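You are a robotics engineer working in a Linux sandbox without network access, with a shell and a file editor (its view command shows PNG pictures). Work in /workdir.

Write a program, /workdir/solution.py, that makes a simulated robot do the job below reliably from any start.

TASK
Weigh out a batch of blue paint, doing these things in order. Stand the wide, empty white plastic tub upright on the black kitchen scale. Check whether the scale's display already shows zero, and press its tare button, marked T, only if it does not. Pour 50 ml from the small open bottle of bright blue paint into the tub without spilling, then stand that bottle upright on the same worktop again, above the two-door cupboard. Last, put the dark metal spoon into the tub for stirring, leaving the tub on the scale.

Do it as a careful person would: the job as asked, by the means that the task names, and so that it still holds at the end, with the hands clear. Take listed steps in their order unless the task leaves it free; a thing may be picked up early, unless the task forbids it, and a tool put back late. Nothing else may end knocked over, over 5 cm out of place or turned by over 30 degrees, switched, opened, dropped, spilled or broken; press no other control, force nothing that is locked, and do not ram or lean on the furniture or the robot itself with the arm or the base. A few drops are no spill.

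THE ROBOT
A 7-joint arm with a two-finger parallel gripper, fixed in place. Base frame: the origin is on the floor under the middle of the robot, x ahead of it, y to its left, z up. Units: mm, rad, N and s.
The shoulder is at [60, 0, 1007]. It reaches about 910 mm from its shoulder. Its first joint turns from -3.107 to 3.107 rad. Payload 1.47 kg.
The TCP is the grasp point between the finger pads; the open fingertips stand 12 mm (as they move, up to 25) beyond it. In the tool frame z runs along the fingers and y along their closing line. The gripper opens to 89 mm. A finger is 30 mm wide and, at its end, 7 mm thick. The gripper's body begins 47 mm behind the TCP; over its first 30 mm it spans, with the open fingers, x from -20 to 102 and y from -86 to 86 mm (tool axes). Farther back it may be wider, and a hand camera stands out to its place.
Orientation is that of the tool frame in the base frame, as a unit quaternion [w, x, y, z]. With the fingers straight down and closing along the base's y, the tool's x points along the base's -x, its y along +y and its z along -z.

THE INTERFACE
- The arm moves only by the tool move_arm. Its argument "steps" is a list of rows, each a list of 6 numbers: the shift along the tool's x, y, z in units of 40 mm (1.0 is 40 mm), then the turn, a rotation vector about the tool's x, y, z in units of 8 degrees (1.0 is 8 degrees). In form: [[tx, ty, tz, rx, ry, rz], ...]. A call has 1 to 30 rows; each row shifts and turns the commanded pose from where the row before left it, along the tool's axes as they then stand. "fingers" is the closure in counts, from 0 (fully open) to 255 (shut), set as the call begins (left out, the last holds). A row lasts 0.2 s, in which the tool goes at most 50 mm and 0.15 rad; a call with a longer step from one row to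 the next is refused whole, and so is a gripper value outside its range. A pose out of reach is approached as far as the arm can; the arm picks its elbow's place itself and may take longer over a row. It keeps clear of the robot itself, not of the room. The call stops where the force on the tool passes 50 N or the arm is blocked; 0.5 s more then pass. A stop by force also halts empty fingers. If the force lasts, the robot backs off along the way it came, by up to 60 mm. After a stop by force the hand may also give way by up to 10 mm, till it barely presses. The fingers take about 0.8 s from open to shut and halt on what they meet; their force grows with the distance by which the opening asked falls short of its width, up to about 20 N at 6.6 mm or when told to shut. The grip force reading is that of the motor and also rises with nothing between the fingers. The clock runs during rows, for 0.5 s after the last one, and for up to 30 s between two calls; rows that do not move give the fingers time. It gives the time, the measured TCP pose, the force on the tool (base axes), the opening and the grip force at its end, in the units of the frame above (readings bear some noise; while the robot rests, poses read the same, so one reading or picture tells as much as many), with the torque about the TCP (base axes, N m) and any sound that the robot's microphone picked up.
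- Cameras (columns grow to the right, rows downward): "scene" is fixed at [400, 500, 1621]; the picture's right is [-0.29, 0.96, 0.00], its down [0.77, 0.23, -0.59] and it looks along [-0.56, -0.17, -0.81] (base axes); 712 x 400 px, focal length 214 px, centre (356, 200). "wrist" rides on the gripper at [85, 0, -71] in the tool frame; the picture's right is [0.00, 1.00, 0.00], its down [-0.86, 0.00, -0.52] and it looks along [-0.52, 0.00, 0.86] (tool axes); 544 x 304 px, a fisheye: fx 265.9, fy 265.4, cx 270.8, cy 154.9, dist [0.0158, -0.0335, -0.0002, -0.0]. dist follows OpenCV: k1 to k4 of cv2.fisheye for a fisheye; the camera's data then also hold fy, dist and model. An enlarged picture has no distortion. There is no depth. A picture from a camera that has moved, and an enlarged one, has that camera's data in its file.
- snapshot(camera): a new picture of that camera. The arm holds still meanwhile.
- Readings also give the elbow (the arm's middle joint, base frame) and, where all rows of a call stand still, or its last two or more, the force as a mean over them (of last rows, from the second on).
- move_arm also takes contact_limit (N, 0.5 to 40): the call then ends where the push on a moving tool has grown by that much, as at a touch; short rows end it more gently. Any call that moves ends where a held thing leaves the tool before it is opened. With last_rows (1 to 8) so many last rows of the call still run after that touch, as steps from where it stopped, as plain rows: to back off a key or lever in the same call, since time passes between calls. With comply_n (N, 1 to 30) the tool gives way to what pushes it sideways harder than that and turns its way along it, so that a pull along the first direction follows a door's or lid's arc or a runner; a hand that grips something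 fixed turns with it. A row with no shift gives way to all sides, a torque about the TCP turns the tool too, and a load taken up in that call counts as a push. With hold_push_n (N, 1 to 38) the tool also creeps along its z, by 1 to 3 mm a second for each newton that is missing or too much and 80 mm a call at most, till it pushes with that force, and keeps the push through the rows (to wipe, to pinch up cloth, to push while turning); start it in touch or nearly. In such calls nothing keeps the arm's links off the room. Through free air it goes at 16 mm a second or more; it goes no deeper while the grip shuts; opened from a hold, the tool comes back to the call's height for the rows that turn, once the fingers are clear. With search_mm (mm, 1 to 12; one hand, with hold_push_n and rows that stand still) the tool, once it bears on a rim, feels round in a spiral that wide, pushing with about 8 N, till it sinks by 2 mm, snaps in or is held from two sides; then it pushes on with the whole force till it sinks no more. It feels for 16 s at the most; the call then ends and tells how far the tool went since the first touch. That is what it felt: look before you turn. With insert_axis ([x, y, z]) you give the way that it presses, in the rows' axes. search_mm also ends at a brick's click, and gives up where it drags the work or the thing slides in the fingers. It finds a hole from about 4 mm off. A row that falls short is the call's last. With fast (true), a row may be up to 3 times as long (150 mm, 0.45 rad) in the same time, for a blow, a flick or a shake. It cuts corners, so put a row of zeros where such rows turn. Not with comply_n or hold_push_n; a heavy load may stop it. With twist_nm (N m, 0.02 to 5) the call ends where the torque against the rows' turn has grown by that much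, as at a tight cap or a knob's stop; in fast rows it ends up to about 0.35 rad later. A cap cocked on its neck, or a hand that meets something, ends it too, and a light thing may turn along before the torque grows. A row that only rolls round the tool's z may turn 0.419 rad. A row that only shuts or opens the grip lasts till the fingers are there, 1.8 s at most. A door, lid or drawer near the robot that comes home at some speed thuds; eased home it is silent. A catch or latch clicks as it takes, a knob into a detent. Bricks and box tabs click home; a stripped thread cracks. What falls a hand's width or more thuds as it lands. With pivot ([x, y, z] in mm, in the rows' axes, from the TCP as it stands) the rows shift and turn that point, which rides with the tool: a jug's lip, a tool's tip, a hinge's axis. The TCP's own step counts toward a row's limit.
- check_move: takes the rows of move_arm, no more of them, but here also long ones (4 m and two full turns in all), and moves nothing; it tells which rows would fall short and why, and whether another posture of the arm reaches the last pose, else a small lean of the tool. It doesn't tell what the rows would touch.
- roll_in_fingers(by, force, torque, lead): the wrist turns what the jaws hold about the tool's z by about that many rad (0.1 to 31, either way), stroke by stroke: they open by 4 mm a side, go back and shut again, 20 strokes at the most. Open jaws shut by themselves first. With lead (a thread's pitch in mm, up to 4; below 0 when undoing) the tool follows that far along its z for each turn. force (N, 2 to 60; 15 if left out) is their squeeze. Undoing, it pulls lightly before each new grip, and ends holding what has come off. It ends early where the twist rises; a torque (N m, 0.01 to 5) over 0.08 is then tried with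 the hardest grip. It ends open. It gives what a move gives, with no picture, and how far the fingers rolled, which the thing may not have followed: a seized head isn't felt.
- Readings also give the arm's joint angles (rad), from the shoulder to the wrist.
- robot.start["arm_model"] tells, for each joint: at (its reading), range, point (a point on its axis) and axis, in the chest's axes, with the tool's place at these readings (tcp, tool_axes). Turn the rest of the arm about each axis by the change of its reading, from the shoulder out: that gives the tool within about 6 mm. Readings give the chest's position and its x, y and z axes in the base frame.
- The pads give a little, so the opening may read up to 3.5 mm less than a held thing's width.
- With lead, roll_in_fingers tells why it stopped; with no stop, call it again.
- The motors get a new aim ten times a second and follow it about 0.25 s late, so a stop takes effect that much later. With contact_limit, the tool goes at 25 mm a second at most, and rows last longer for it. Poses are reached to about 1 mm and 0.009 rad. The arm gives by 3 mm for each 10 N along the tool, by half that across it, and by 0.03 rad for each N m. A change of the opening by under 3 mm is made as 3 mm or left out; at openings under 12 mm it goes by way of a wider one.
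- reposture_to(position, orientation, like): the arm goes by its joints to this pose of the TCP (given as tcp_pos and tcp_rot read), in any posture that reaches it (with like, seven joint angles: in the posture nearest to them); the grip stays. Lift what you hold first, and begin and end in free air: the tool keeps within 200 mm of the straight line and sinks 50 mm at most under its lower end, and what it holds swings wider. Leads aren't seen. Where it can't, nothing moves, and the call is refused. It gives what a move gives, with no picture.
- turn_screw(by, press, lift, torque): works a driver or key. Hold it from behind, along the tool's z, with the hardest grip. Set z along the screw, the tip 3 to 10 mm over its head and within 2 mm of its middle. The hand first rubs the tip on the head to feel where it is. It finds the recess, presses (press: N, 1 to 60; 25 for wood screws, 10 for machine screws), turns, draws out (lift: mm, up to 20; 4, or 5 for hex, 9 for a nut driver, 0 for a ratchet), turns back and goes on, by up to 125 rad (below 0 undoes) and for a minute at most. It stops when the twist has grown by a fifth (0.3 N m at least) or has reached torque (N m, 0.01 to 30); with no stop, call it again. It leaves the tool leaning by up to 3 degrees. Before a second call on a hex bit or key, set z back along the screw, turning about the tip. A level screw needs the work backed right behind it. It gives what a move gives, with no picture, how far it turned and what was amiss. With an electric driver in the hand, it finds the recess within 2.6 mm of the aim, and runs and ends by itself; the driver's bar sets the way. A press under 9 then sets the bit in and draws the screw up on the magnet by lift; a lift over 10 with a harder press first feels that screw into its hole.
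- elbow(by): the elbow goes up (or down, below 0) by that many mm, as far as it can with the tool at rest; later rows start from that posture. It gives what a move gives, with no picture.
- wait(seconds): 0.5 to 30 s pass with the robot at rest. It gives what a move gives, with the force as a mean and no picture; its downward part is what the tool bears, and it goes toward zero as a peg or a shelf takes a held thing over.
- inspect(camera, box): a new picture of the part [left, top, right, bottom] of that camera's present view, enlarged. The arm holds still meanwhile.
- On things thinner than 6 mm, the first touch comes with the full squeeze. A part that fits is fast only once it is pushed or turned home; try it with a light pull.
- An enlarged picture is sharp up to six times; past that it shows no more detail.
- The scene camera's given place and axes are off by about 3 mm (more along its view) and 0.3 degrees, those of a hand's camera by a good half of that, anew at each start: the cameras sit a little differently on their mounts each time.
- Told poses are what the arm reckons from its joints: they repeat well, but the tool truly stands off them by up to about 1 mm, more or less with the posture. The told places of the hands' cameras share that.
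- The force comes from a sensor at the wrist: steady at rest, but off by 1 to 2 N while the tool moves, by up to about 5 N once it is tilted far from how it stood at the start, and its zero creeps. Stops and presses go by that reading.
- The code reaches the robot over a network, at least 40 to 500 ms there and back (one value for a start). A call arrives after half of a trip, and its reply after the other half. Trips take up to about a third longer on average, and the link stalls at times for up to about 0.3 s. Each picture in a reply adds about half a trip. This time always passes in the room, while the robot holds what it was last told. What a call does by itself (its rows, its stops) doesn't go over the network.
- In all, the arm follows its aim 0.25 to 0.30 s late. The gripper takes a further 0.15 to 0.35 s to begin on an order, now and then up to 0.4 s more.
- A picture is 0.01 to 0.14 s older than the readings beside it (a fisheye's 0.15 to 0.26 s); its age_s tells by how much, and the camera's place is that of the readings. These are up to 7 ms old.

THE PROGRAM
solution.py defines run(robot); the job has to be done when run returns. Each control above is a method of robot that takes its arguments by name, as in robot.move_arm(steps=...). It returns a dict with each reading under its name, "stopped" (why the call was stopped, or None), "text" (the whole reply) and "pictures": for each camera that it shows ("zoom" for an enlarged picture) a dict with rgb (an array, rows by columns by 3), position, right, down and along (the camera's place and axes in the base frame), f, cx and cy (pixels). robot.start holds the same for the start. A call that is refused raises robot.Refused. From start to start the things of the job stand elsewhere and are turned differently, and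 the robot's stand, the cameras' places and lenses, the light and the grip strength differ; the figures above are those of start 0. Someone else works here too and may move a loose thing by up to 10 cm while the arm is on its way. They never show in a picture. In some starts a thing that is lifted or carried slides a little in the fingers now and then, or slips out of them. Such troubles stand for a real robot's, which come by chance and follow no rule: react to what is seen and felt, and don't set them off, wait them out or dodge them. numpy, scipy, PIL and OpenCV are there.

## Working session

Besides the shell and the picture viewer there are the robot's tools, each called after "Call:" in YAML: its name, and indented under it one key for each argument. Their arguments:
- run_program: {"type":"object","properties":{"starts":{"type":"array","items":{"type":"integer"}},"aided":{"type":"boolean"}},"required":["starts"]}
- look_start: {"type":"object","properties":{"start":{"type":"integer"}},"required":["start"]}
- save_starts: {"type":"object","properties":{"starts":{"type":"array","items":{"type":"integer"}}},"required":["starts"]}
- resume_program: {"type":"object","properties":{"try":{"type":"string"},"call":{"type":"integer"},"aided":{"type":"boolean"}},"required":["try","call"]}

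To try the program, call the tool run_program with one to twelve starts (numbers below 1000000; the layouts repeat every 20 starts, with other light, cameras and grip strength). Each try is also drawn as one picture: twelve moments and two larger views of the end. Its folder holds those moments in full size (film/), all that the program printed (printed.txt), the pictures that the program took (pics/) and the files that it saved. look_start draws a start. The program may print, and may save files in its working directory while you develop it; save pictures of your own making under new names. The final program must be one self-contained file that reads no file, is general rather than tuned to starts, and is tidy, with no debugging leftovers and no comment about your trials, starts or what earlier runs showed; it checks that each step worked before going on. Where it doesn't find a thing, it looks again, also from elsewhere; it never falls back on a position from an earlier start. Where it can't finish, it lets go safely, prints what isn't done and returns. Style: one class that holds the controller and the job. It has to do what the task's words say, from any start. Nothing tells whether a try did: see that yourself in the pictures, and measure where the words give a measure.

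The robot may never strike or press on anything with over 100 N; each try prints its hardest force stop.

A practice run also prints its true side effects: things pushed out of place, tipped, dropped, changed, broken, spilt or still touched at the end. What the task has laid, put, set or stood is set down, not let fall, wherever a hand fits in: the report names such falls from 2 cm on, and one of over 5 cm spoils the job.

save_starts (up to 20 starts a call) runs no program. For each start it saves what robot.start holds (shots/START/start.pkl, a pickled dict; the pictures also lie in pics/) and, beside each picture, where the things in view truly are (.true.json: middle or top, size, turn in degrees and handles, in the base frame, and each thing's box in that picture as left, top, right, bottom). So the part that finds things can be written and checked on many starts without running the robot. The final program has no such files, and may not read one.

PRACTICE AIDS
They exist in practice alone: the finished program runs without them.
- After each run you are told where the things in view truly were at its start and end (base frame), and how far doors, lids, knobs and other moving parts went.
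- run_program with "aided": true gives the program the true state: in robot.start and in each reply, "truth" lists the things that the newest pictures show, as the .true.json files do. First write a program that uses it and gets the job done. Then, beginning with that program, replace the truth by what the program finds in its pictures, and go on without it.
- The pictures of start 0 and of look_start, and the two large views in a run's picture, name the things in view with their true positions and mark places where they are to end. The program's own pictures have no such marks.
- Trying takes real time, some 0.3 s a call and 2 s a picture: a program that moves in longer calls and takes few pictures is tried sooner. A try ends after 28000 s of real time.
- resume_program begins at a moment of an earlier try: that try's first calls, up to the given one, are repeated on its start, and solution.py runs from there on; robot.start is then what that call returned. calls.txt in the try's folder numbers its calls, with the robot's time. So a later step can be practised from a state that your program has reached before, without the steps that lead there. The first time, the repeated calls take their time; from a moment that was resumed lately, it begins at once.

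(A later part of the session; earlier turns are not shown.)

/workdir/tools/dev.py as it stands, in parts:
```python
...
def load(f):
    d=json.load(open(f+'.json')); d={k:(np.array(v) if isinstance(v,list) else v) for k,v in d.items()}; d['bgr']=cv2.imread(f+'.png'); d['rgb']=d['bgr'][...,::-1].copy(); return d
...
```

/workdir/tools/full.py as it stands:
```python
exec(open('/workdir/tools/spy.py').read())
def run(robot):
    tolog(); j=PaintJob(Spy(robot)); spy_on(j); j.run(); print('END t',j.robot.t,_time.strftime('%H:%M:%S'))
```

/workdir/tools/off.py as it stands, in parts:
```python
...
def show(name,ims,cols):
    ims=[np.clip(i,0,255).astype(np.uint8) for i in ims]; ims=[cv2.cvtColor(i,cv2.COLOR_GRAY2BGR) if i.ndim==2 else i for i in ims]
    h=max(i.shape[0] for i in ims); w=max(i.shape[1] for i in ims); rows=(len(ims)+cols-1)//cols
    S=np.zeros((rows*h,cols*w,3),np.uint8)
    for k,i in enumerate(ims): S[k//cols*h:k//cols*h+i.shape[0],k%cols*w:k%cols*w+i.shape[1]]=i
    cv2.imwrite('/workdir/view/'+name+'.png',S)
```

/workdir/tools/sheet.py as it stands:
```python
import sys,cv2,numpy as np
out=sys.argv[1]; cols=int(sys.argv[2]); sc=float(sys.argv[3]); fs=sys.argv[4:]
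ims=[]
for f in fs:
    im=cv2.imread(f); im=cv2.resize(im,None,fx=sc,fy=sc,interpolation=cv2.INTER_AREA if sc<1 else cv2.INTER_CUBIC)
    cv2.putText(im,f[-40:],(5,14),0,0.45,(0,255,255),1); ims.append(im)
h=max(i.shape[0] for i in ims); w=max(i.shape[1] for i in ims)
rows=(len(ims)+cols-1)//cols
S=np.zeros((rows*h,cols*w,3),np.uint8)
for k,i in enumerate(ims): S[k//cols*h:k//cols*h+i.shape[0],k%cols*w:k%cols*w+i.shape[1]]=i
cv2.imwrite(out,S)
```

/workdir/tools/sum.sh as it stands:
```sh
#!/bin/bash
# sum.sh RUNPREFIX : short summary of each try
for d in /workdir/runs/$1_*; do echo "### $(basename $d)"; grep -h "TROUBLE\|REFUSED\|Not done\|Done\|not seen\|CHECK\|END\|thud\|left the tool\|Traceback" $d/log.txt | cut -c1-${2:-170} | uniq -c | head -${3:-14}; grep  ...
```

```bash
cd /workdir && for n in 21 27 26 35; do echo "## $n"; awk '/== pour /{f=1} /== put_back/{f=0} f&&/READ/{printf "%s|%s:%s ", substr($3,2),$5,$7} END{print ""}' runs/017_start$n/log.txt; done; for n in 21 23 26 27 32 35; do echo "## $n"; grep FIND runs/017_start$n/log.txt | awk '{$1="";printf "%s;", $0}' | sed 's/\[[^]]* 8[78][08]\. *\]//g; s/  */ /g' | cut -c1-1500; echo; done
```

```text
## 21
258.5|58.0:0 260.1|60.2:0 261.8|62.4:0 263.4|64.6:0 265.0|66.8:0 266.6|69.0:0 268.2|71.2:6 269.9|73.4:16 271.5|73.4:23 273.1|73.4:27 274.7|74.8:32 276.3|74.8:37 277.9|74.8:38 279.6|75.7:40 281.2|76.4:43 282.9|76.4:46 284.5|76.4:47 286.2|76.8:47 287.8|77.2:50 289.5|77.2:53 291.1|77.2:55 292.7|77.2:56 297.5|62.2:48 299.6|62.2:48 302.3|77.9:48 303.9|78.5:49 305.5|79.1:52 307.2|79.1:55 308.9|79.1:56 310.5|79.1:57 312.1|79.1:58 313.7|79.1:58 315.3|79.5:59 316.9|79.5:67 321.6|64.5:60 323.8|64.5:60 
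## 27
184.8|58.0:0 186.6|60.2:0 188.3|62.4:0 190.0|64.6:0 191.7|66.8:0 193.4|69.0:0 195.2|71.2:6 196.8|73.4:17 198.6|73.4:25 200.2|73.4:28 201.9|74.8:31 203.8|76.0:37 205.5|76.0:43 207.2|76.0:45 208.9|76.0:45 210.6|76.5:46 212.2|76.9:47 213.9|77.3:48 215.6|77.7:49 217.4|77.7:50 219.1|77.7:52 220.8|77.7:52 222.5|78.1:54 224.2|78.1:56 229.1|63.1:48 231.3|63.1:48 234.1|78.8:49 235.8|79.4:50 237.5|79.9:52 239.2|79.9:54 241.2|79.9:55 242.9|79.9:56 244.6|79.9:58 246.3|79.9:59 248.0|79.9:59 249.7|80.3:60 251.4|80.3:61 253.2|80.3:61 254.9|80.7:70 259.7|65.7:63 262.0|65.7:63 
## 26
216.6|58.0:0 217.9|60.2:0 219.2|62.4:0 220.6|64.6:0 221.9|66.8:0 223.2|69.0:0 224.5|71.2:3 225.8|73.4:8 227.1|75.6:16 228.4|75.6:25 229.8|75.6:30 231.1|75.6:33 232.4|76.7:35 233.8|77.7:39 235.1|77.7:43 236.5|77.7:46 237.8|77.7:48 239.1|77.7:50 240.5|77.7:52 241.8|77.7:53 243.1|77.7:54 244.5|77.7:55 245.8|77.7:55 247.2|78.1:56 251.4|63.1:49 253.3|63.1:49 255.6|78.7:49 257.0|79.3:50 258.3|79.9:59 259.7|79.9:61 261.0|79.9:62 265.4|64.9:55 267.2|64.9:55 
## 35
165.9|58.0:0 167.4|60.2:0 168.9|62.4:0 170.4|64.6:0 171.8|66.8:0 173.4|69.0:0 175.0|71.2:5 176.5|73.4:11 178.0|75.6:19 179.5|75.6:26 180.9|75.6:31 182.4|75.6:34 183.9|76.7:37 185.3|76.7:40 186.8|76.7:43 188.3|76.7:45 189.8|76.7:46 191.4|77.1:48 192.8|77.1:49 194.3|77.1:50 195.8|77.1:52 197.2|77.1:52 198.7|77.5:53 200.3|77.5:54 201.9|77.5:55 203.3|77.5:56 207.8|62.5:49 209.8|62.5:49 212.3|78.1:49 213.8|78.7:57 215.2|78.7:58 216.7|78.7:60 218.2|78.7:61 219.8|78.7:62 224.4|63.7:54 226.4|63.7:54 
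## 21
 tub 5 [0.59 0.56] err [3.5 1.8]; bottle 5 [0.] False; scale 5 [0.9] err [4.1 3.4] yaw -0.0; spoon 5 [0.54] False; tub 9 [0.62 0.45] err [3.2 1.9]; bottle 9 [0.5] False; scale 9 [0.9] err [3.8 3.5] yaw -0.0; spoon 9 [0.9] err [ 6.6 -1.5] yaw -3.0 tilt 4; tub 13 [0.57 0.37] err [2.6 2.2]; bottle 13 [0.76] err [ 1.5 -0.6]; scale 13 [0.89] err [3.4 2. ] yaw -1.0; spoon 13 [0.92] err [ 5.4 -0.7] yaw -2.0 tilt 4; tub 1 [0.45 0.38] False; tub 11 [0.65 0.43] err [2.5 0.6]; tub 1 [0.47 0.39] err [2.5 0.1]; scale 1 [0.72] err [-0.9 -0.8] yaw -0.0; tub 1 [0.18 0.51] err [1.4 1.5]; tub 1 [0.45 0.47] err [1.9 2. ]; scale 1 [0.68] err [0.1 0.2] yaw -0.0; scale 1 [0.8] err [0.1 2.2] yaw -0.0; tub 1 [0.48 0.56] err [2.4 1.5]; scale 1 [0.88] err [2.1 0.2] yaw -0.0; tub 1 [0.48 0.56] err [1.9 2.5]; scale 1 [0.87] err [1.1 0.2] yaw -0.0; bottle 1 [0.96] err [-0.6 3.1]; bottle 1 [0.84] err [-0.3 2.8]; tub 1 [0.47 0.53] err [-0.1 -0.5]; scale 1 [0.87] err [0.1 0.2] yaw -0.0; tub 10 [0.3 0.6] err [2.4 5.1]; scale 10 [0.87] err [3.2 1.9] yaw -1.0; spoon 1 [0.79] err [-1. -0.7] yaw 0.0 tilt 4; tub 9 [0.28 0.58] err [2.9 5.2]; scale 9 [0.88] err [2.8 1.4] yaw -1.0; tub 1 [0.47 0.51] err [3.4 5.2]; scale 1 [0.88] err [1.5 2.7] yaw -0.0; spoon 10 [0.87] err [5.5 3.4] yaw 1.0 tilt 4; tub 12 [0.22 0.55] err [3.5 4.9]; scale 12 [0.89] err [3.4 1.7] yaw -1.0; tub 9 [0.3 0.62] err [3. 4.8]; scale 9 [0.87] err [2.8 2. ] yaw -1.0; tub 9 [0.29 0.61] err [2.9 4.8]; scale 9 [0.88] err [2.7 2.1] yaw -1.0; tub 9 

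## 23
 tub 4 [0.58 0.56] err [0.5 0.2]; bottle 4 [0.53] err [ 4.3 -8.1]; scale 4 [0.89] err [ 1.6 -1.7] yaw -0.0; spoon 4 [0.52] False; tub 8 [0.62 0.41] err [ 0.2 -0.3]; bottle 8 [0.54] err [-2.9 -4.9]; scale 8 [0.89] err [ 0.3 -2.3] yaw -0.0; spoon 8 [0.92] err [ 2.3 -1. ] yaw -1.0 tilt 4; tub 10 [0.63 0.32] err [0.8 0.4]; bottle 10 [0.49] False; scale 10 [0.88] err [ 0.3 -2.6] yaw -0.0; spoon 10 [0.92] err [ 2.8 -0.9] yaw -1.0 tilt 4; tub 13 [0.64 0.31] err [ 0.7 -0.6]; bottle 13 [0.49] False; scale 13 [0.88] err [ 0.2 -2.5] yaw -0.0; spoon 13 [0.92] err [ 2.1 -0.7] yaw 0.0 tilt 4; tub 15 [0.64 0.31] err [ 0.1 -0.4]; bottle 15 [0.49] False; scale 15 [0.88] err [ 0.6 -2.3] yaw -0.0; spoon 15 [0.92] err [ 1.3 -1.1] yaw 0.0 tilt 4; tub 1 [0.72 0.34] err [1.6 0.1]; scale 1 [0.64] err [ 0.3 -0.1] yaw 1.0; tub 1 [0.45 0.7 ] err [0.1 1.2]; tub 1 [0.49 0.73] err [ 0.1 -1.3]; scale 1 [0.69] err [ 0.6 -2.3] yaw -0.0; scale 1 [0.88] err [ 0.6 -0.3] yaw -0.0; tub 1 [0.47 0.72] err [ 0.6 -0.3]; scale 1 [0.88] err [ 1.9 -1.6] yaw -1.0; tub 1 [0.47 0.72] err [ 1.1 -0.3]; scale 1 [0.88] err [ 1.9 -1.6] yaw -1.0; bottle 9 [0.] False; bottle 13 [0.] False; bottle 16 [0.] False; bottle 17 [0.] False; tub 16 [0.21 0.11] False; scale 16 [0.87] err [ 0.5 -3. ] yaw -0.0; tub 19 [0.07 0.07] False; scale 19 [0.46] False; tub 22 [0.07 0.06] False; scale 22 [0.46] False; tub 25 [0.06 0.06] False; scale 25 [0.46] False; tub 27 [0.06 0.05] False; scale 27 [0.46] False; tub 5 [0.14 0.14] False; scale 5 [0.45

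## 26
 tub 5 [0.69 0.42] err [ 2.1 -2.3]; bottle 5 [0.5] False; scale 5 [0.85] err [ 4.5 -3.5] yaw -1.0; spoon 5 [0.91] err [0.2 0. ] yaw -1.0 tilt 4; tub 12 [0.65 0.27] err [ 0.7 -1.7]; bottle 12 [0.57] err [0.9 0.3]; scale 12 [0.88] err [ 1.3 -1.6] yaw -0.0; spoon 12 [0.92] err [-0.5 0. ] yaw -1.0 tilt 4; tub 1 [0.71 0.3 ] err [-0.3 -1.2]; tub 10 [0.67 0.29] err [ 1.2 -0. ]; scale 10 [0.9] err [ 1.2 -1. ] yaw -0.0; tub 1 [0.71 0.32] err [-1.3 1.5]; scale 1 [0.8] err [-0.8 1. ] yaw -0.0; tub 1 [0.22 0.71] err [-0.8 0. ]; tub 1 [0.51 0.76] err [-1.8 -1. ]; scale 1 [0.71] err [0.2 1. ] yaw -0.0; scale 1 [0.84] err [ 0.5 -0.3] yaw -1.0; tub 1 [0.51 0.76] err [-1.8 -2.5]; scale 1 [0.88] err [ 0.2 -1. ] yaw -0.0; tub 1 [0.51 0.76] err [-1.8 -2.5]; scale 1 [0.89] err [ 0.2 -1. ] yaw -0.0; bottle 1 [0.64] err [ 7.3 -2.4]; bottle 1 [0.46] False; bottle 2 [0.41] False; bottle 2 [0.52] err [ 1.4 -2.1]; tub 1 [0.51 0.79] err [-1.3 -1. ]; scale 1 [0.89] err [0.2 0. ] yaw -0.0; spoon 1 [0.74] err [0.5 1. ] yaw -1.0 tilt 4; tub 1 [0.53 0.75] err [-0.8 -2. ]; scale 1 [0.89] err [ 1.5 -2.3] yaw -1.0;

## 27
 tub 5 [0.63 0.33] err [ 0.1 -3.1]; bottle 5 [0.68] err [ 2.3 -2.1]; scale 5 [0.66] err [-40.9 -4.8] yaw 179.0; spoon 5 [0.89] err [ 0.7 -0.4] yaw 0.0 tilt 4; tub 10 [0.65 0.24] err [ 1.9 -0.5]; bottle 10 [0.82] err [ 2.2 -1.8]; scale 10 [0.84] err [ 1.9 -1.3] yaw -1.0; spoon 10 [0.88] err [0.9 0.1] yaw 0.0 tilt 4; tub 1 [0.63 0.31] err [-1.6 1. ]; scale 1 [0.7] err [ 0.9 -0.5] yaw 0.0; tub 1 [0.3 0.68] err [-1.1 1.2]; tub 1 [0.51 0.72] err [-2.6 0.2]; scale 1 [0.89] err [-1.1 -1.3] yaw -1.0; scale 1 [0.86] err [-0.1 -2.3] yaw -1.0; tub 1 [0.58 0.77] err [-2.6 0.2]; scale 1 [0.9] err [-0.1 2.4] yaw 1.0; tub 1 [0.58 0.77] err [-1.6 -0.8]; scale 1 [0.89] err [0.9 1.4] yaw 1.0; bottle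 1 [0.96] err [ 0.3 -3.7]; bottle 1 [0.78] err [ 0.6 -3.4]; tub 1 [0.57 0.79] err [-1.6 -1.8]; scale 1 [0.89] err [0.9 0.4] yaw 1.0; spoon 1 [0.83] err [ 0.7 -0.1] yaw 0.0 tilt 4; tub 1 [0.55 0.68] err [-2.6 1.7]; scale 1 [0.89] err [-1.1 -1.3] yaw -1.0;

## 32
 tub 5 [0.32 0.29] False; bottle 5 [0.91] err [ 2.1 -5.4]; scale 5 [0.89] err [ 0.5 -3.1] yaw -1.0; spoon 5 [0.51] False; tub 11 [0.41 0.2 ] False; bottle 11 [0.87] err [ 1.7 -4.4]; scale 11 [0.89] err [ 0.5 -0.4] yaw 1.0; spoon 11 [0.5] False; tub 17 [0.4 0.18] False; bottle 17 [0.86] err [ 1.2 -3.7]; scale 17 [0.89] err [ 0.5 -0.4] yaw 1.0; spoon 17 [0.5] False; tub 20 [0.4 0.16] False; bottle 20 [0.85] err [ 1.2 -3.6]; scale 20 [0.89] err [ 0.2 -0.4] yaw 1.0; spoon 20 [0.88] err [-1.1 -3.4] yaw -1.0 tilt 5; tub 22 [0.36 0.15] False; bottle 22 [0.86] err [ 1.2 -3.6]; scale 22 [0.89] err [ 0.7 -0.3] yaw 1.0; spoon 22 [0.88] err [-1.1 -2.5] yaw -1.0 tilt 5; tub 15 [0.3 0.15] False; scale 15 [0.74] err [ 0.6 -3.8] yaw -1.0; tub 19 [0.24 0.12] False; scale 19 [0.87] err [ 0.2 -4.2] yaw -1.0; tub 9 [0.48 0.25] err [ 1.1 -2.7]; scale 9 [0.75] err [ 0. -4.] yaw -1.0; tub 1 [0.68 0.23] err [-0.9 -0.2]; scale 1 [0.69] err [ 1.1 -1.2] yaw 0.0; tub 1 [0.3 0.73] err [ 0. -0.]; tub 1 [0.47 0.68] err [ 0. -0.5]; scale 1 [0.89] err [ 0. -3.] yaw -1.0; scale 1 [0.76] err [ 0. -3.] yaw -1.0; tub 1 [0.56 0.76] err [ 0. -2.]; scale 1 [0.89] err [ 0. -4.] yaw -1.0; tub 1 [0.56 0.76] err [-1. -2.]; scale 1 [0.9] err [ 0. -3.] yaw -1.0; bottle 1 [0.95] err [ 0.7 -4. ];

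## 35
 tub 5 [0.7 0.45] err [ 3. -1.6]; bottle 5 [0.88] err [2.2 0.1]; scale 5 [0.82] err [ 4.3 -4.4] yaw -1.0; spoon 5 [0.88] err [ 1.5 -0.6] yaw 0.0 tilt 4; tub 9 [0.67 0.31] err [ 2.9 -0.7]; bottle 9 [0.85] err [ 3.1 -0.6]; scale 9 [0.86] err [ 4.7 -3.9] yaw -1.0; spoon 9 [0.87] err [ 1.9 -0.2] yaw 0.0 tilt 4; tub 1 [0.7 0.31] err [1.9 0.8]; scale 1 [0.6] err [ 2.5 -0.6] yaw -0.0; tub 1 [0.51 0.75] err [2.2 0.6]; tub 1 [0.51 0.75] err [ 0.2 -2.9]; scale 1 [0.7] err [ 0.5 -1.6] yaw -0.0; scale 1 [0.83] err [ 2. -4.2] yaw -2.0; tub 1 [0.52 0.73] err [ 1.7 -2.4]; scale 1 [0.88] err [ 3.7 -2.9] yaw -1.0; tub 1 [0.53 0.73] err [ 1.7 -2.4]; scale 1 [0.88] err [ 3.7 -1.9] yaw -1.0; bottle 1 [0.94] err [1.4 3.7]; bottle 1 [0.81] err [2.1 4.2]; tub 1 [0.52 0.8 ] err [ 1.7 -1.9]; scale 1 [0.88] err [ 0.5 -1.6] yaw -0.0; spoon 1 [0.83] err [-0.1 2. ] yaw 0.0 tilt 4; tub 1 [0.58 0.72] err [ 2.7 -1.4]; scale 1 [0.89] err [ 3.7 -1.9] yaw -1.0;
```

```bash
cd /workdir && head -60 runs/017_start32/log.txt | sed 's/ F \[.*\] q/ q/' | cut -c1-175
```

```text
== survey (['tub', 'bottle', 'scale', 'spoon'],) call 0 t 0 10:01:11
  #1 t3.6 RP  [412.4, 140.0, 1229.9] op 88.7 q [ 0.4 -0.8  0.   2.3  0.   0.9 -0. ]  
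  #4 t5.8 RP  [432.4, 76.3, 1230.3] op 88.7 q [ 0.2 -0.8 -0.   2.3 -0.   0.9  0. ]  
  #7 t8.1 RP  [439.7, 10.8, 1230.2] op 88.7 q [ 0.  -0.8  0.   2.3  0.   0.9 -0. ]  
  #10 t10.7 RP  [382.8, 199.4, 1230.0] op 88.7 q [ 0.5 -0.8  0.   2.3  0.   0.9 -0. ]  
  #13 t12.9 RP  [343.4, 252.7, 1230.1] op 88.7 q [ 0.7 -0.8  0.   2.3 -0.   0.9  0. ]  
FIND tub 5 [0.32 0.29] False 
FIND bottle 5 [0.91] [ 667.1 -183.4  870. ] err [ 2.1 -5.4]
FIND scale 5 [0.89] [538.5  13.9 888. ] err [ 0.5 -3.1] yaw -1.0
FIND spoon 5 [0.51] False 
  #16 t25.8 RP  [435.8, -55.9, 1229.9] op 88.7 q [-0.1 -0.8 -0.   2.3 -0.   0.9 -0. ]  
  #19 t28.0 RP  [420.5, -120.4, 1230.3] op 88.7 q [-0.3 -0.8 -0.   2.3 -0.   0.9 -0. ]  
  #22 t30.2 RP  [394.3, -180.8, 1230.1] op 88.7 q [-0.5 -0.8 -0.   2.3 -0.   0.9  0. ]  
  #25 t33.7 RP  [295.2, 298.3, 1229.4] op 88.7 q [ 0.9 -0.8  0.   2.3  0.   0.9 -0. ]  
  #28 t35.9 RP  [240.7, 334.2, 1230.6] op 88.7 q [ 1.1 -0.8  0.   2.3  0.   0.9 -0. ]  
  #31 t38.2 RP  [179.5, 361.2, 1230.0] op 88.7 q [ 1.3 -0.8 -0.   2.3 -0.   0.9  0. ]  
FIND tub 11 [0.41 0.2 ] False 
FIND bottle 11 [0.87] [ 666.7 -182.4  870. ] err [ 1.7 -4.4]
FIND scale 11 [0.89] [538.5  16.6 888. ] err [ 0.5 -0.4] yaw 1.0
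FIND spoon 11 [0.5] False 
  #34 t53.6 RP  [357.9, -236.2, 1230.2] op 88.7 q [-0.7 -0.8 -0.   2.3 -0.   0.9  0. ]  
  #37 t56.0 RP  [312.0, -284.6, 1230.3] op 88.7 q [-0.8 -0.8 -0.   2.3 -0.   0.9  0. ]  
  #39 reposture_to REFUSED it found no way there; nothing moved
  #40 t58.1 RP  [258.8, -323.5, 1230.3] op 88.7 q [-0.9 -0.8 -0.1  2.3 -0.1  0.9  0.1]  
  #43 t62.8 RP  [115.1, 376.2, 1229.8] op 88.7 q [ 1.4 -0.8  0.   2.3  0.   0.9 -0. ]  
  #46 t65.0 RP  [49.1, 380.0, 1229.6] op 88.7 q [ 1.6 -0.8  0.   2.3 -0.   0.9  0. ]  
  #49 t67.2 RP  [-16.8, 371.9, 1229.7] op 88.7 q [ 1.7 -0.8  0.   2.3  0.   0.9 -0. ]  
FIND tub 17 [0.4  0.18] False 
FIND bottle 17 [0.86] [ 666.2 -181.7  870. ] err [ 1.2 -3.7]
FIND scale 17 [0.89] [538.5  16.6 888. ] err [ 0.5 -0.4] yaw 1.0
FIND spoon 17 [0.5] False 
  #51 reposture_to REFUSED it found no way there; nothing moved
  #52 t91.6 RP  [199.9, -353.2, 1230.2] op 88.7 q [-0.  -0.5 -0.6  1.7  2.4 -1.2 -2.5]  
  #54 reposture_to REFUSED it found no way there; nothing moved
  #55 t93.8 RP  [135.8, -371.9, 1229.7] op 88.7 q [-0.1 -0.6 -0.6  1.7  2.4 -1.2 -2.5]  
  #57 reposture_to REFUSED it found no way there; nothing moved
  #58 t95.9 RP  [70.5, -379.9, 1230.3] op 88.7 q [-0.2 -0.6 -0.6  1.7  2.3 -1.3 -2.4]  
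  #60 reposture_to REFUSED it found no way there; nothing moved
  #60 reposture_to REFUSED it found no way there; nothing moved
FIND tub 20 [0.4  0.16] False 
FIND bottle 20 [0.85] [ 666.2 -181.6  870. ] err [ 1.2 -3.6]
FIND scale 20 [0.89] [538.2  16.6 888. ] err [ 0.2 -0.4] yaw 1.0
FIND spoon 20 [0.88] [ 395.9 -412.4  870. ] err [-1.1 -3.4] yaw -1.0 tilt 5
  #61 t115.3 RP  [4.9, -376.0, 1230.3] op 88.7 q [-1.7 -0.8 -0.   2.3 -0.   0.9  0. ]  
  #64 t117.5 RP  [-60.3, -360.6, 1230.2] op 88.7 q [-1.9 -0.8 -0.   2.3 -0.   0.9  0. ]  
FIND tub 22 [0.36 0.15] False 
FIND bottle 22 [0.86] [ 666.2 -181.6  870. ] err [ 1.2 -3.6]
FIND scale 22 [0.89] [538.7  16.7 888. ] err [ 0.7 -0.3] yaw 1.0
FIND spoon 22 [0.88] [ 395.9 -411.5  870. ] err [-1.1 -2.5] yaw -1.0 tilt 5
TROUBLE RuntimeError('the tub is nowhere to be seen') ['<lambda>', 'w', 'survey']
== withdraw  call 66 t 118.6 10:04:29
  #68 t137.2 RP  [-81.6, -427.6, 1229.3] op 88.7 q [-1.8 -0.6 -0.   2.2 -0.   0.8  0. ]  
== survey (['tub', 'scale'],) call 68 t 137.2 10:04:39
  #69 t138.0 RP  [-81.6, -427.1, 1229.6] op 88.7 q [-1.8 -0.6 -0.   2.2 -0.   0.8  0. ]  
  #72 t140.2 RP  [-153.7, -396.0, 1230.4] op 88.7 q [-2.  -0.6 -0.   2.2 -0.   0.8  0. ]  
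  #75 t142.4 RP  [-219.6, -352.7, 1230.5] op 88.7 q [-2.2 -0.6 -0.   2.2 -0.   0.8  0. ]  
  #78 t144.9 RP  [-3.8, -445.4, 1230.1] op 88.7 q [-1.7 -0.6 -0.   2.2 -0.   0.8  0. ]  
  #81 t147.1 RP  [73.9, -449.7, 1230.2] op 88.7 q [-1.6 -0.6  0.   2.2  0.   0.8 -0. ]  
  #84 t149.4 RP  [150.9, -440.8, 1229.8] op 88.7 q [-1.3 -0.6 -0.   2.2 -0.   0.8  0. ]  
  #87 t151.5 RP  [227.0, -418.0, 1230.0] op 88.7 q [-1.2 -0.6  0.   2.2  0.   0.8 -0. ]  
```

```bash
cd /workdir
P=runs/017_start32/pics; Q=runs/017_start23/pics; S=runs/017_start21/pics; ls $P | grep wrist.png | head -14 | tr '\n' ' '; ls $Q | grep wrist.png | head -12| tr '\n' ' '; a=($(ls $P/*wrist.png)); b=($(ls $Q/*wrist.png)); c=($(ls $S/*wrist.png)); python3 tools/sheet.py view/a.png 3 0.9 ${a[3]} ${a[7]} ${a[8]} ${b[1]} ${b[2]} ${b[5]} ${c[1]} ${c[14]} ${c[26]}
```

```text
000_wrist.png 003_wrist.png 007_wrist.png 010_wrist.png 014_wrist.png 017_wrist.png 021_wrist.png 024_wrist.png 028_wrist.png 031_wrist.png 035_wrist.png 038_wrist.png 042_wrist.png 045_wrist.png 000_wrist.png 003_wrist.png 007_wrist.png 010_wrist.png 014_wrist.png 020_wrist.png 023_wrist.png 027_wrist.png 030_wrist.png 034_wrist.png 037_wrist.png 041_wrist.png 
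```

View /workdir/view/a.png

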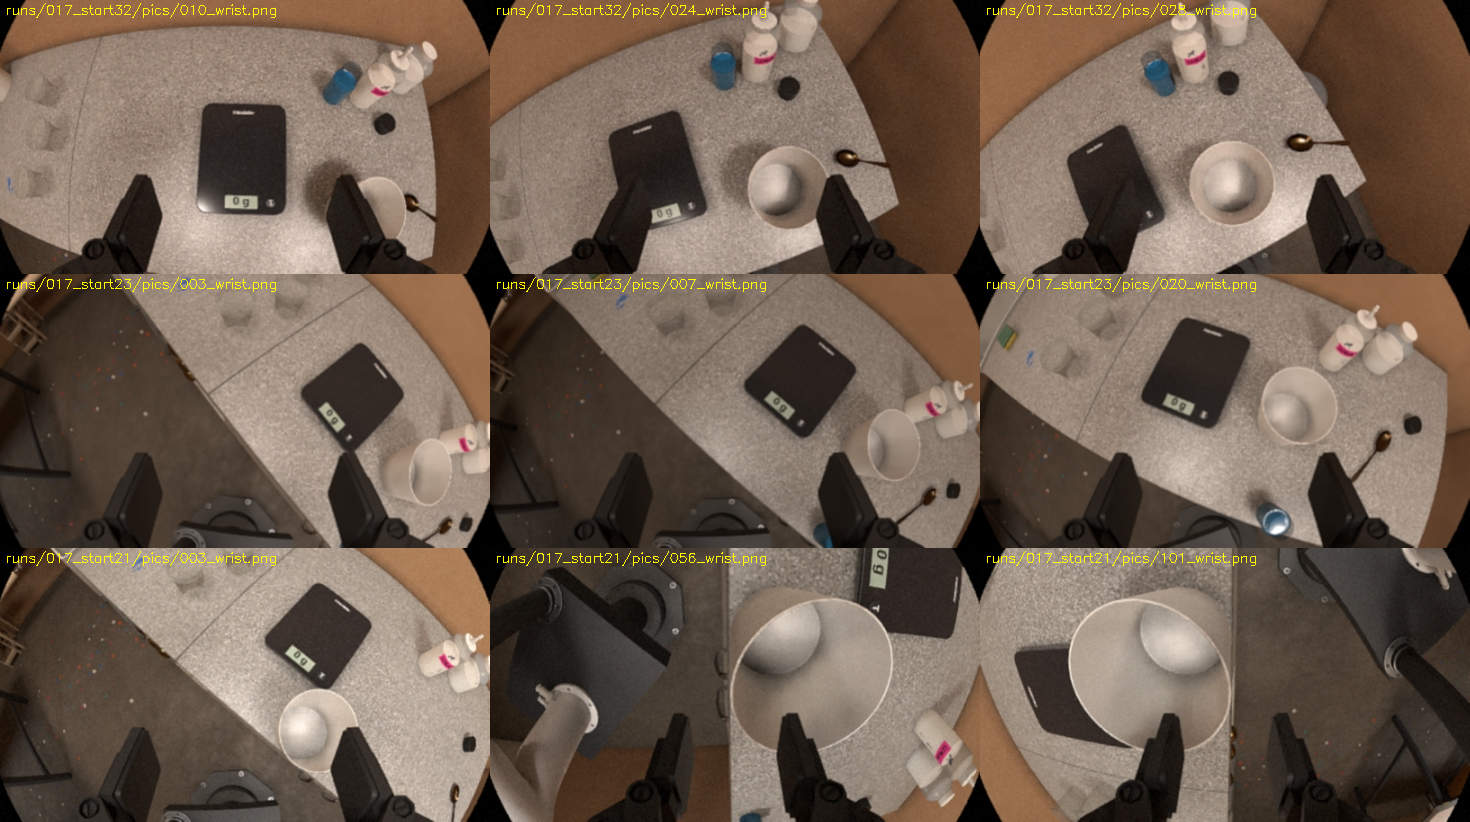

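```bash
cd /workdir && grep -v "READ\|RP" runs/017_start21/log.txt | awk '/== take_spoon/{f++} f>=1' | head -34 | cut -c1-200; echo; grep -B8 -A8 -m1 TROUBLE runs/017_start26/log.txt | cut -c1-200; ls runs/017_start21/*.pkl | tr '\n' ' '
```

```text
== take_spoon  call 239 t 369.2 10:14:02
  #240 t372.8 11  [156.2, 367.0, 1228.6] op 73.6 F [0.1, 0.4, 0.4] T [-0.06, 0.02, -0.01] q [ 1.4 -0.8 -0.   2.3 -0.1  0.9  0.1]  
  #242 t377.7 6 {'fingers': 152} [433.9, 67.4, 1229.9] op 35.6 F [0.2, 0.1, 0.4] T [0.0, 0.06, -0.03] q [ 0.2 -0.8 -0.   2.3  0.   0.9 -0. ]  
TROUBLE RuntimeError('there is no clear way for the arm') ['add_spoon', 'w', 'take_spoon', 'reach_for', 'go_to_best']
== withdraw  call 242 t 377.7 10:14:08
== survey (['tub', 'scale'],) call 244 t 380.0 10:14:10
FIND tub 10 [0.3 0.6] [292.4 623.1 888. ] err [2.4 5.1]
FIND scale 10 [0.87] [290.2 616.9 888. ] err [3.2 1.9] yaw -1.0
== stand_tub_on_scale  call 274 t 407.1 10:14:50
== take_spoon  call 274 t 407.1 10:14:50
  #277 t421.4 21  [656.8, 72.9, 983.9] op 35.6 F [0.3, -0.2, 0.1] T [0.06, 0.05, 0.0] q [-0.2  0.5  0.3  1.4  0.1  1.3  1.6]  
FIND spoon 1 [0.79] [646.  107.3 870. ] err [-1.  -0.7] yaw 0.0 tilt 4
  #280 t426.7 9  [652.1, 58.4, 907.0] op 35.6 F [0.3, -0.6, 0.3] T [0.11, 0.04, -0.01] q [-0.2  0.5  0.3  1.6  0.1  1.1  1.5]  
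  #281 t429.2 14 {'contact_limit': 3} [652.6, 58.4, 897.3] op 35.6 F [0.0, 0.1, 1.1] T [0.01, 0.02, 0.0] q [-0.2  0.5  0.3  1.6  0.1  1.1  1.5] STOP stopped in row 9: the force on the tool changed by 
  #282 t430.4 2  [652.3, 58.2, 899.5] op 35.6 F [0.6, -0.2, -0.1] T [0.06, 0.09, 0.01] q [-0.2  0.5  0.3  1.6  0.1  1.1  1.5]  
  #283 t433.0 6 {'fingers': 255} [652.4, 58.1, 900.1] op 12.8 F [0.3, -0.4, 0.4] T [0.07, 0.04, 0.0] q [-0.2  0.5  0.3  1.6  0.1  1.1  1.5]  
  #284 t435.6 9  [651.7, 58.0, 939.4] op 12.8 F [0.3, -0.3, 0.2] T [0.02, 0.04, 0.0] q [-0.2  0.5  0.3  1.5  0.1  1.2  1.5]  
== stand_spoon_in_tub  call 284 t 435.6 10:15:18
  #286 t442.9 30  [512.3, 456.1, 1133.2] op 12.8 F [-0.1, 0.0, -0.2] T [0.04, -0.02, -0.02] q [ 0.3  0.3  0.6  1.5 -0.5  1.   0.6]  
  #287 t444.6 16  [435.6, 535.1, 1146.9] op 0.0 F [0.3, 0.0, 0.2] T [0.03, 0.06, 0.03] q [ 0.3  0.2  0.8  1.6 -0.3  0.7  0.3] STOP stopped in row 6: the held thing left the tool; the commanded pose is
TROUBLE RuntimeError('the arm was stopped: stopped in row 6: the held thing left the tool; the commanded pose is now the measured one') ['add_spoon', 'w', 'stand_spoon_in_tub', 'go_to_best', 'follow']
== withdraw  call 287 t 444.6 10:15:29
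  #289 t448.4 6 {'fingers': 152} [435.4, 535.4, 1146.6] op 36.0 F [0.6, 0.2, 0.4] T [-0.03, 0.1, 0.01] q [ 0.3  0.2  0.8  1.6 -0.3  0.7  0.3]  
  #290 t451.7 12  [278.3, 310.8, 1229.8] op 36.0 F [0.5, -0.2, -0.1] T [0.05, 0.05, 0.04] q [ 0.5 -0.9  0.3  2.3  0.4  1.  -0.3]  
== survey (['tub', 'scale'],) call 291 t 453.2 10:15:37
FIND tub 9 [0.28 0.58] [292.9 623.2 888. ] err [2.9 5.2]
FIND scale 9 [0.88] [289.8 616.4 888. ] err [2.8 1.4] yaw -1.0
== stand_tub_on_scale  call 318 t 478.1 10:16:17
== weigh  call 318 t 478.1 10:16:17
  #320 t488.0 12  [215.8, 493.1, 1073.9] op 36.0 F [0.5, -0.4, 0.2] T [0.07, 0.04, 0.0] q [ 1.9 -0.  -0.8  1.9  0.5  1.2 -1.4]  
FIND tub 1 [0.47 0.51] [293.4 623.2 888. ] err [3.4 5.2]
FIND scale 1 [0.88] [288.5 617.7 888. ] err [1.5 2.7] yaw -0.0
== -> weigh 60
== take_spoon  call 325 t 492.4 10:16:37

FIND scale 12 [0.88] [174.3 657.4 888. ] err [ 1.3 -1.6] yaw -0.0
FIND spoon 12 [0.92] [540.5 191.  870. ] err [-0.5  0. ] yaw -1.0 tilt 4
== stand_tub_on_scale  call 36 t 42.5 10:02:46
  #37 t57.2 6 {'fingers': 129} [13.9, 376.6, 1229.9] op 44.2 F [0.5, -0.3, -0.2] T [0.07, 0.06, 0.06] q [ 1.7 -0.8  0.   2.3  0.   0.9 -0. ]  
  #39 t61.0 14  [262.1, 469.5, 1052.2] op 44.2 F [-0.1, -0.2, -0.1] T [0.03, -0.02, 0.0] q [ 1.7  0.  -0.5  1.8 -0.   1.2 -1.2]  
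FIND tub 1 [0.71 0.3 ] [308.7 515.8 870. ] err [-0.3 -1.2]
  #42 t63.6 3  [264.6, 471.3, 1018.2] op 44.2 F [-0.1, 0.0, 0.0] T [-0.01, -0.02, 0.0] q [ 1.6  0.  -0.5  1.9 -0.   1.1 -1.2]  
  #43 t65.3 12 {'contact_limit': 6} [265.7, 472.6, 1008.9] op 44.2 F [0.4, -0.4, 1.7] T [0.06, 0.03, 0.02] q [ 1.6  0.1 -0.5  1.9 -0.   1.1 -1.2] STOP stopped in row 6: the force on the tool changed b
TROUBLE RuntimeError("the arm was stopped: stopped in row 6: the force on the tool changed by as much as was asked; the commanded pose now lies on the row's line, as far along as the tool got") ['w', 
== withdraw  call 43 t 65.3 10:03:04
  #45 t68.9 9  [260.1, 467.8, 1082.7] op 44.2 F [0.3, -0.3, -0.3] T [0.05, 0.04, 0.0] q [ 1.6  0.  -0.4  1.7 -0.   1.3 -1.2]  
  #46 t72.8 16  [208.6, 349.2, 1230.2] op 44.2 F [0.2, -0.3, -0.7] T [0.1, -0.01, 0.04] q [ 1.3 -0.8 -0.1  2.3 -0.1  0.9  0.1]  
  #47 t73.9 RP  [209.2, 348.9, 1230.0] op 44.2 F [0.3, -0.2, -0.3] T [0.05, 0.01, 0.04] q [ 1.1 -0.8  0.   2.3  0.   0.9 -0. ]  
== survey (['tub', 'scale'],) call 47 t 73.9 10:03:13
  #48 t74.7 RP  [209.2, 348.8, 1230.2] op 44.2 F [0.3, -0.3, -0.2] T [0.06, 0.02, 0.04] q [ 1.1 -0.8  0.   2.3  0.   0.9 -0. ]  
  #51 t77.0 RP  [268.6, 317.6, 1229.9] op 44.2 F [0.3, -0.3, -0.2] T [0.05, 0.02, 0.05] q [ 1.  -0.8 -0.   2.3 -0.   0.9  0. ]  
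  #54 t79.3 RP  [319.8, 277.1, 1230.1] op 44.2 F [0.2, -0.1, -0.1] T [0.02, 0.0, 0.03] q [ 0.8 -0.8  0.   2.3  0.   0.9 -0. ]  
runs/017_start21/bring_bottle_to_tub_137.pkl runs/017_start21/put_back_221.pkl runs/017_start21/stand_spoon_in_tub_284.pkl runs/017_start21/stand_tub_on_scale_274.pkl runs/017_start21/stand_tub_on_scale_318.pkl runs/017_start21/stand_tub_on_scale_39.pkl runs/017_start21/stand_tub_on_scale_395.pkl runs/017_start21/stand_tub_on_scale_425.pkl runs/017_start21/stand_tub_on_scale_455.pkl runs/017_start21/stand_tub_on_scale_485.pkl runs/017_start21/stand_tub_on_scale_515.pkl runs/017_start21/take_bottle_126.pkl runs/017_start21/take_spoon_239.pkl runs/017_start21/take_spoon_274.pkl runs/017_start21/take_spoon_325.pkl runs/017_start21/take_spoon_395.pkl runs/017_start21/take_spoon_425.pkl runs/017_start21/take_spoon_455.pkl runs/017_start21/take_spoon_485.pkl runs/017_start21/take_spoon_515.pkl 
```

```bash
cd /workdir && for n in 26 27 35; do grep -v "READ\|RP" runs/017_start$n/log.txt | awk '/== take_spoon/{f=1} /== weigh/{f=0} f' | tail -11 | cut -c1-150; done; grep -n "FIND bottle" -B2 runs/017_start26/log.txt | tail -14 | cut -c1-150
```

```text
  #245 t331.0 14 {'contact_limit': 3} [586.8, 171.7, 897.3] op 35.8 F [-0.1, 0.0, 1.3] T [-0.02, -0.02, 0.01] q [0.1 0.5 0.2 1.6 0.1 1.2 0.7] STOP sto
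  #246 t332.0 2  [586.6, 171.8, 899.3] op 35.8 F [0.2, 0.2, 0.7] T [-0.04, 0.01, 0.01] q [0.1 0.5 0.2 1.6 0.1 1.2 0.7]  
  #247 t334.7 6 {'fingers': 255} [586.6, 171.8, 899.2] op 13.1 F [0.4, 0.0, 0.6] T [-0.02, 0.03, 0.01] q [0.1 0.5 0.2 1.6 0.1 1.2 0.7]  
  #248 t337.1 9  [586.0, 171.6, 940.2] op 13.1 F [0.2, -0.2, 0.0] T [0.01, -0.01, 0.0] q [0.1 0.4 0.2 1.5 0.1 1.3 0.7]  
== stand_spoon_in_tub  call 248 t 337.1 10:16:00
  #250 t344.3 30  [269.1, 534.7, 1149.9] op 13.1 F [0.4, 0.1, -0.1] T [-0.03, 0.05, 0.0] q [ 0.8  0.2  0.8  1.5 -0.8  1.4  1.5]  
  #251 t346.8 9  [184.8, 660.6, 1168.0] op 13.1 F [0.5, 0.0, 0.1] T [-0.02, 0.09, 0.02] q [ 1.3  0.6  0.7  1.  -1.3  1.6  1.6]  
  #252 t352.0 14 {'contact_limit': 3} [181.8, 660.6, 1062.7] op 13.1 F [0.3, 0.2, 0.2] T [-0.04, 0.08, 0.01] q [ 1.2  0.6  0.7  1.3 -1.3  1.5  1.8]  
  #253 t359.0 29 {'contact_limit': 2} [182.8, 660.4, 1013.5] op 13.1 F [0.5, 0.4, 1.4] T [-0.03, 0.09, -0.01] q [ 1.2  0.6  0.7  1.4 -1.4  1.4  1.9] S
  #254 t361.4 6 {'fingers': 169} [182.8, 660.4, 1013.5] op 29.4 F [0.3, 0.2, 0.7] T [-0.05, 0.1, 0.0] q [ 1.2  0.6  0.7  1.4 -1.4  1.4  1.9]  
  #255 t365.1 15  [150.6, 651.9, 1146.6] op 29.4 F [0.9, 0.3, 0.2] T [-0.04, 0.09, 0.0] q [ 1.3  0.6  0.7  1.1 -1.3  1.6  1.6]  
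  #212 t330.1 14 {'contact_limit': 3} [289.3, -367.4, 897.2] op 35.5 F [-0.2, -0.1, 0.7] T [0.05, -0.02, 0.02] q [-1.1  0.1  0.   2.1  0.1  1.1  0.5] 
  #213 t331.3 2  [289.2, -367.7, 899.2] op 35.5 F [0.0, -0.5, 0.0] T [0.09, -0.02, 0.02] q [-1.1  0.1  0.   2.1  0.1  1.1  0.5]  
  #214 t333.9 6 {'fingers': 255} [289.2, -367.6, 899.1] op 13.1 F [0.0, -0.6, 0.0] T [0.09, -0.02, 0.02] q [-1.1  0.1  0.   2.1  0.1  1.1  0.5]  
  #215 t336.5 9  [289.6, -367.5, 939.0] op 13.1 F [0.0, -0.3, -0.3] T [-0.01, -0.01, 0.02] q [-1.1  0.   0.   2.   0.1  1.2  0.5]  
== stand_spoon_in_tub  call 215 t 336.5 10:13:46
  #217 t344.0 30  [531.7, -62.7, 1146.2] op 13.1 F [-0.4, 0.1, -0.5] T [-0.02, -0.03, 0.03] q [-0.4 -0.4  0.1  2.2  0.5  0.8 -0.7]  
  #218 t346.6 9  [544.2, 69.6, 1167.4] op 13.1 F [-0.7, -0.3, 0.2] T [-0.04, -0.01, 0.02] q [-0.1 -0.4  0.   2.2  0.9  0.9 -1.3]  
  #219 t352.0 14 {'contact_limit': 3} [544.6, 69.2, 1061.7] op 13.1 F [-0.5, 0.0, 0.1] T [-0.06, 0.02, 0.02] q [-0.  -0.3 -0.   2.4  1.2  0.7 -1.6]  
  #220 t358.1 29 {'contact_limit': 2} [544.3, 68.4, 1016.7] op 13.1 F [-0.4, -0.2, 0.0] T [-0.02, 0.01, 0.04] q [-0.  -0.3 -0.   2.4  1.3  0.7 -1.8] S
  #221 t360.7 6 {'fingers': 169} [543.6, 68.3, 1017.1] op 29.6 F [-0.4, -0.3, 0.5] T [-0.05, 0.03, 0.05] q [-0.  -0.3 -0.   2.4  1.3  0.7 -1.8]  
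  #222 t364.5 15  [520.1, 45.0, 1150.7] op 29.6 F [-0.4, 0.3, 0.0] T [-0.05, 0.0, 0.01] q [-0.1 -0.5 -0.1  2.3  0.9  0.9 -1.4]  
  #198 t292.1 14 {'contact_limit': 3} [441.0, 121.6, 896.9] op 36.0 F [0.3, 0.0, 0.5] T [0.0, 0.08, 0.0] q [-0.3 -0.3  0.6  2.6  0.4  0.7  2.2] STOP s
  #199 t293.2 2  [440.9, 121.5, 899.4] op 36.0 F [0.2, -0.4, -0.4] T [0.08, 0.05, 0.0] q [-0.3 -0.3  0.6  2.5  0.4  0.7  2.2]  
  #200 t295.7 6 {'fingers': 255} [440.9, 121.5, 899.4] op 13.2 F [0.2, -0.3, -0.4] T [0.07, 0.05, 0.0] q [-0.3 -0.3  0.6  2.5  0.4  0.7  2.2]  
  #201 t298.2 9  [440.8, 122.0, 939.3] op 13.2 F [0.3, -0.2, -0.6] T [0.03, 0.09, 0.0] q [-0.3 -0.4  0.6  2.5  0.4  0.9  2.2]  
== stand_spoon_in_tub  call 201 t 298.2 10:16:35
  #203 t306.3 30  [317.3, 469.9, 1143.2] op 13.2 F [0.0, -0.3, -0.6] T [0.03, -0.04, 0.06] q [ 0.6  0.4  1.1  1.3 -1.   1.9  1.9]  
  #204 t309.2 11  [210.5, 634.7, 1166.4] op 13.2 F [0.4, -0.2, -1.2] T [0.05, 0.0, 0.04] q [ 1.   0.6  1.   1.2 -1.4  1.7  1.6]  
  #205 t315.1 14 {'contact_limit': 3} [208.7, 635.9, 1063.7] op 13.2 F [0.8, -0.2, -0.4] T [0.03, 0.12, 0.05] q [ 0.9  0.6  1.   1.5 -1.5  1.5  1.8]  
  #206 t321.7 29 {'contact_limit': 2} [207.5, 636.0, 1013.5] op 13.2 F [0.7, 0.0, -0.5] T [0.01, 0.09, 0.03] q [ 0.9  0.6  1.   1.5 -1.5  1.5  1.9] ST
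  #207 t324.0 6 {'fingers': 169} [207.6, 636.1, 1013.6] op 29.6 F [0.7, 0.0, -0.2] T [0.01, 0.11, 0.03] q [ 0.9  0.6  1.   1.5 -1.5  1.5  1.9]  
  #208 t327.7 15  [175.4, 628.2, 1147.2] op 29.6 F [0.9, -0.5, -0.4] T [0.05, 0.1, 0.09] q [ 1.   0.5  1.   1.3 -1.4  1.7  1.7]  
19:FIND bottle 12 [0.57] [257.9 312.3 870. ] err [0.9 0.3]
--
93-  #128 t184.4 6 {'fingers': 43} [263.3, 320.8, 1229.9] op 73.6 F [0.3, 0.0, 0.1] T [-0.01, 0.04, 0.04] q [ 1.  -0.8  0.   2.3  0.   0.9 -0. ]  
94-  #130 t191.5 26  [189.7, 340.1, 1008.7] op 73.9 F [0.2, 0.3, 0.4] T [-0.01, 0.06, -0.03] q [ 1.5 -0.1  0.2  2.2 -0.8  1.6 -0.8]  
95:FIND bottle 1 [0.64] [264.3 309.6 870. ] err [ 7.3 -2.4]
--
181-  #219 t290.8 10  [196.5, 338.0, 989.4] op 73.9 F [0.6, 0.1, 0.0] T [-0.02, 0.05, -0.04] q [ 1.5 -0.1  0.2  2.2 -0.8  1.6 -0.8]  
182-== bottle_stands  call 219 t 290.8 10:15:05
183:FIND bottle 1 [0.46] False 
184-  #222 t297.8 25  [202.4, 351.7, 1229.7] op 73.9 F [0.4, 0.0, 0.2] T [-0.02, 0.04, 0.05] q [ 1.1 -0.8  0.1  2.3  0.1  0.9 -0.1]  
185-  #223 t299.0 RP  [320.9, 276.3, 1230.1] op 73.9 F [0.4, 0.0, 0.2] T [-0.01, 0.06, 0.04] q [ 0.8 -0.8 -0.   2.3 -0.   0.9  0. ]  
186:FIND bottle 2 [0.41] False 
187-  #226 t301.5 RP  [210.9, 348.7, 1230.1] op 73.9 F [1.1, 0.3, -0.2] T [-0.02, 0.07, 0.08] q [ 1.1 -0.8  0.   2.3  0.   0.9 -0. ]  
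188:FIND bottle 2 [0.52] [258.4 309.9 870. ] err [ 1.4 -2.1]
```

```bash
cd /workdir && grep "FIND tub" runs/017_start26/log.txt | head -5; ls runs/017_start26/pics | head -8; ls runs/011_start22 | tr '\n' ' '; cat /tmp/t4.py; python3 -c "
import json;print(json.load(open('runs/017_start26/pics/003_wrist.json')))"
```

```text
FIND tub 5 [0.69 0.42] [311.1 514.7 870. ] err [ 2.1 -2.3]
FIND tub 12 [0.65 0.27] [309.7 515.3 870. ] err [ 0.7 -1.7]
FIND tub 1 [0.71 0.3 ] [308.7 515.8 870. ] err [-0.3 -1.2]
FIND tub 10 [0.67 0.29] [238.2 481.  870. ] err [ 1.2 -0. ]
FIND tub 1 [0.71 0.32] [235.7 482.5 870. ] err [-1.3  1.5]
000_scene.json
000_scene.png
000_wrist.json
000_wrist.png
003_wrist.json
003_wrist.png
007_wrist.json
007_wrist.png
calls.txt film film.png log.txt pics printed.txt solution.py truth.json from off import *
N={'tub':'rinse tub','scale':'kitchen scale pan','bottle':'cyan paint bottle','spoon':'old spoon'}
ims=[]
for run in sys.argv[1:]:
    j,V,T=sweep(run); t=time.time()
    f=j.find; out=[]
    def find(name,*a):
        r=f(name,*a); tt=T[N[name]]
        if r:
            p,y=j.things[name]; out.append('%s %.2f %s %s'%(name,j.last_score,(p-pos(tt))[:2].round(1),'%.1f'%(wrap(y-tt['yaw']*DEG)/DEG) if name in('scale','spoon') else ''))
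        else: out.append('%s %.2f MISSING'%(name,j.last_score))
        return r
    j.find=find
    j.study(V,['tub','bottle','scale','spoon'])
    print(run[-7:],' | '.join(out),'lvl',j.level and round(j.level),j.tint,'%.1fs'%(time.time()-t))
    c=j.clutter; pts=j.grid(c['corner']+640,WORKTOP_Z,640,2.0)
    m,_=j.mosaic(V,[v['grey'] for v in V],pts); im=cv2.cvtColor(m.astype(np.uint8),cv2.COLOR_GRAY2BGR)
    for (top,g) in c['gaps']:
        cs,_=cv2.findContours((g<=0).astype(np.uint8),cv2.RETR_LIST,1); cv2.drawContours(im,cs,-1,(0,0,255) if top>100 else (0,255,0),1)
    cs,_=cv2.findContours((c['inset']>0).astype(np.uint8),cv2.RETR_LIST,1); cv2.drawContours(im,cs,-1,(255,0,0),1)
    for k,tt in T.items():
        if 'centre' in tt and 'size' in tt and 850<tt.get('foot_top_z',[0])[0]<880 and k not in N.values() and 'scale' not in k:
            cv2.circle(im,tuple(int(x) for x in (pos(tt)[:2]-pts[0,0,:2])/2),int(min(tt['size'][:2])/4),(0,255,255),1)
    ims.append(im[::-1][40:-60,60:-40])
show('a',ims[:6],3); 
if len(ims)>6: show('b',ims[6:12],3)
{'position': [373.4, 235.5, 1340.5], 'right': [0.6034, -0.7974, 0.0019], 'down': [-0.7773, -0.5887, -0.2222], 'along': [0.1783, 0.1326, -0.975], 'f': 265.9, 'cx': 270.8, 'cy': 154.9, 'fy': 265.4, 'dist': [0.0158, -0.0335, -0.0002, -0.0], 'model': 'fisheye', 'age_s': 0.172}
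```

```bash
cd /workdir && cat > /tmp/t9.py <<'E'
from off import *
import re
def calls(run): return {int(l.split()[0]):l.split()[3] for l in open(run+'/calls.txt') if l[0].isdigit()}
ims=[]
for n in (26,21,27,32):
    run=f'runs/017_start{n}'
    for f in sorted(glob.glob(run+'/pics/*_wrist.png')):
        d=json.load(open(f[:-4]+'.json'))
        if d['position'][2]<1030 and d['down'][2]>0.3: print(f,d['position'],d['along']); ims.append(cv2.imread(f))
show('a',[cv2.resize(i,None,fx=.85,fy=.85) for i in ims[:6]],3)
E
./py /tmp/t9.py
```

```text
runs/017_start26/pics/156_wrist.png [91.3, 379.9, 980.2] [0.9244, -0.3755, -0.0668]
runs/017_start26/pics/252_wrist.png [98.6, 378.9, 960.0] [0.9189, -0.389, -0.0652]
runs/017_start21/pics/161_wrist.png [352.8, 232.1, 979.1] [0.6878, -0.7229, -0.0657]
runs/017_start21/pics/265_wrist.png [350.7, 238.1, 961.7] [0.6844, -0.7254, -0.0728]
runs/017_start27/pics/109_wrist.png [416.9, -207.5, 979.2] [0.0585, -0.9961, -0.0659]
runs/017_start27/pics/227_wrist.png [415.8, -210.8, 961.2] [0.0582, -0.9963, -0.0635]
runs/017_start32/pics/249_wrist.png [625.6, -14.0, 1004.4] [0.2286, -0.9387, -0.258]
```

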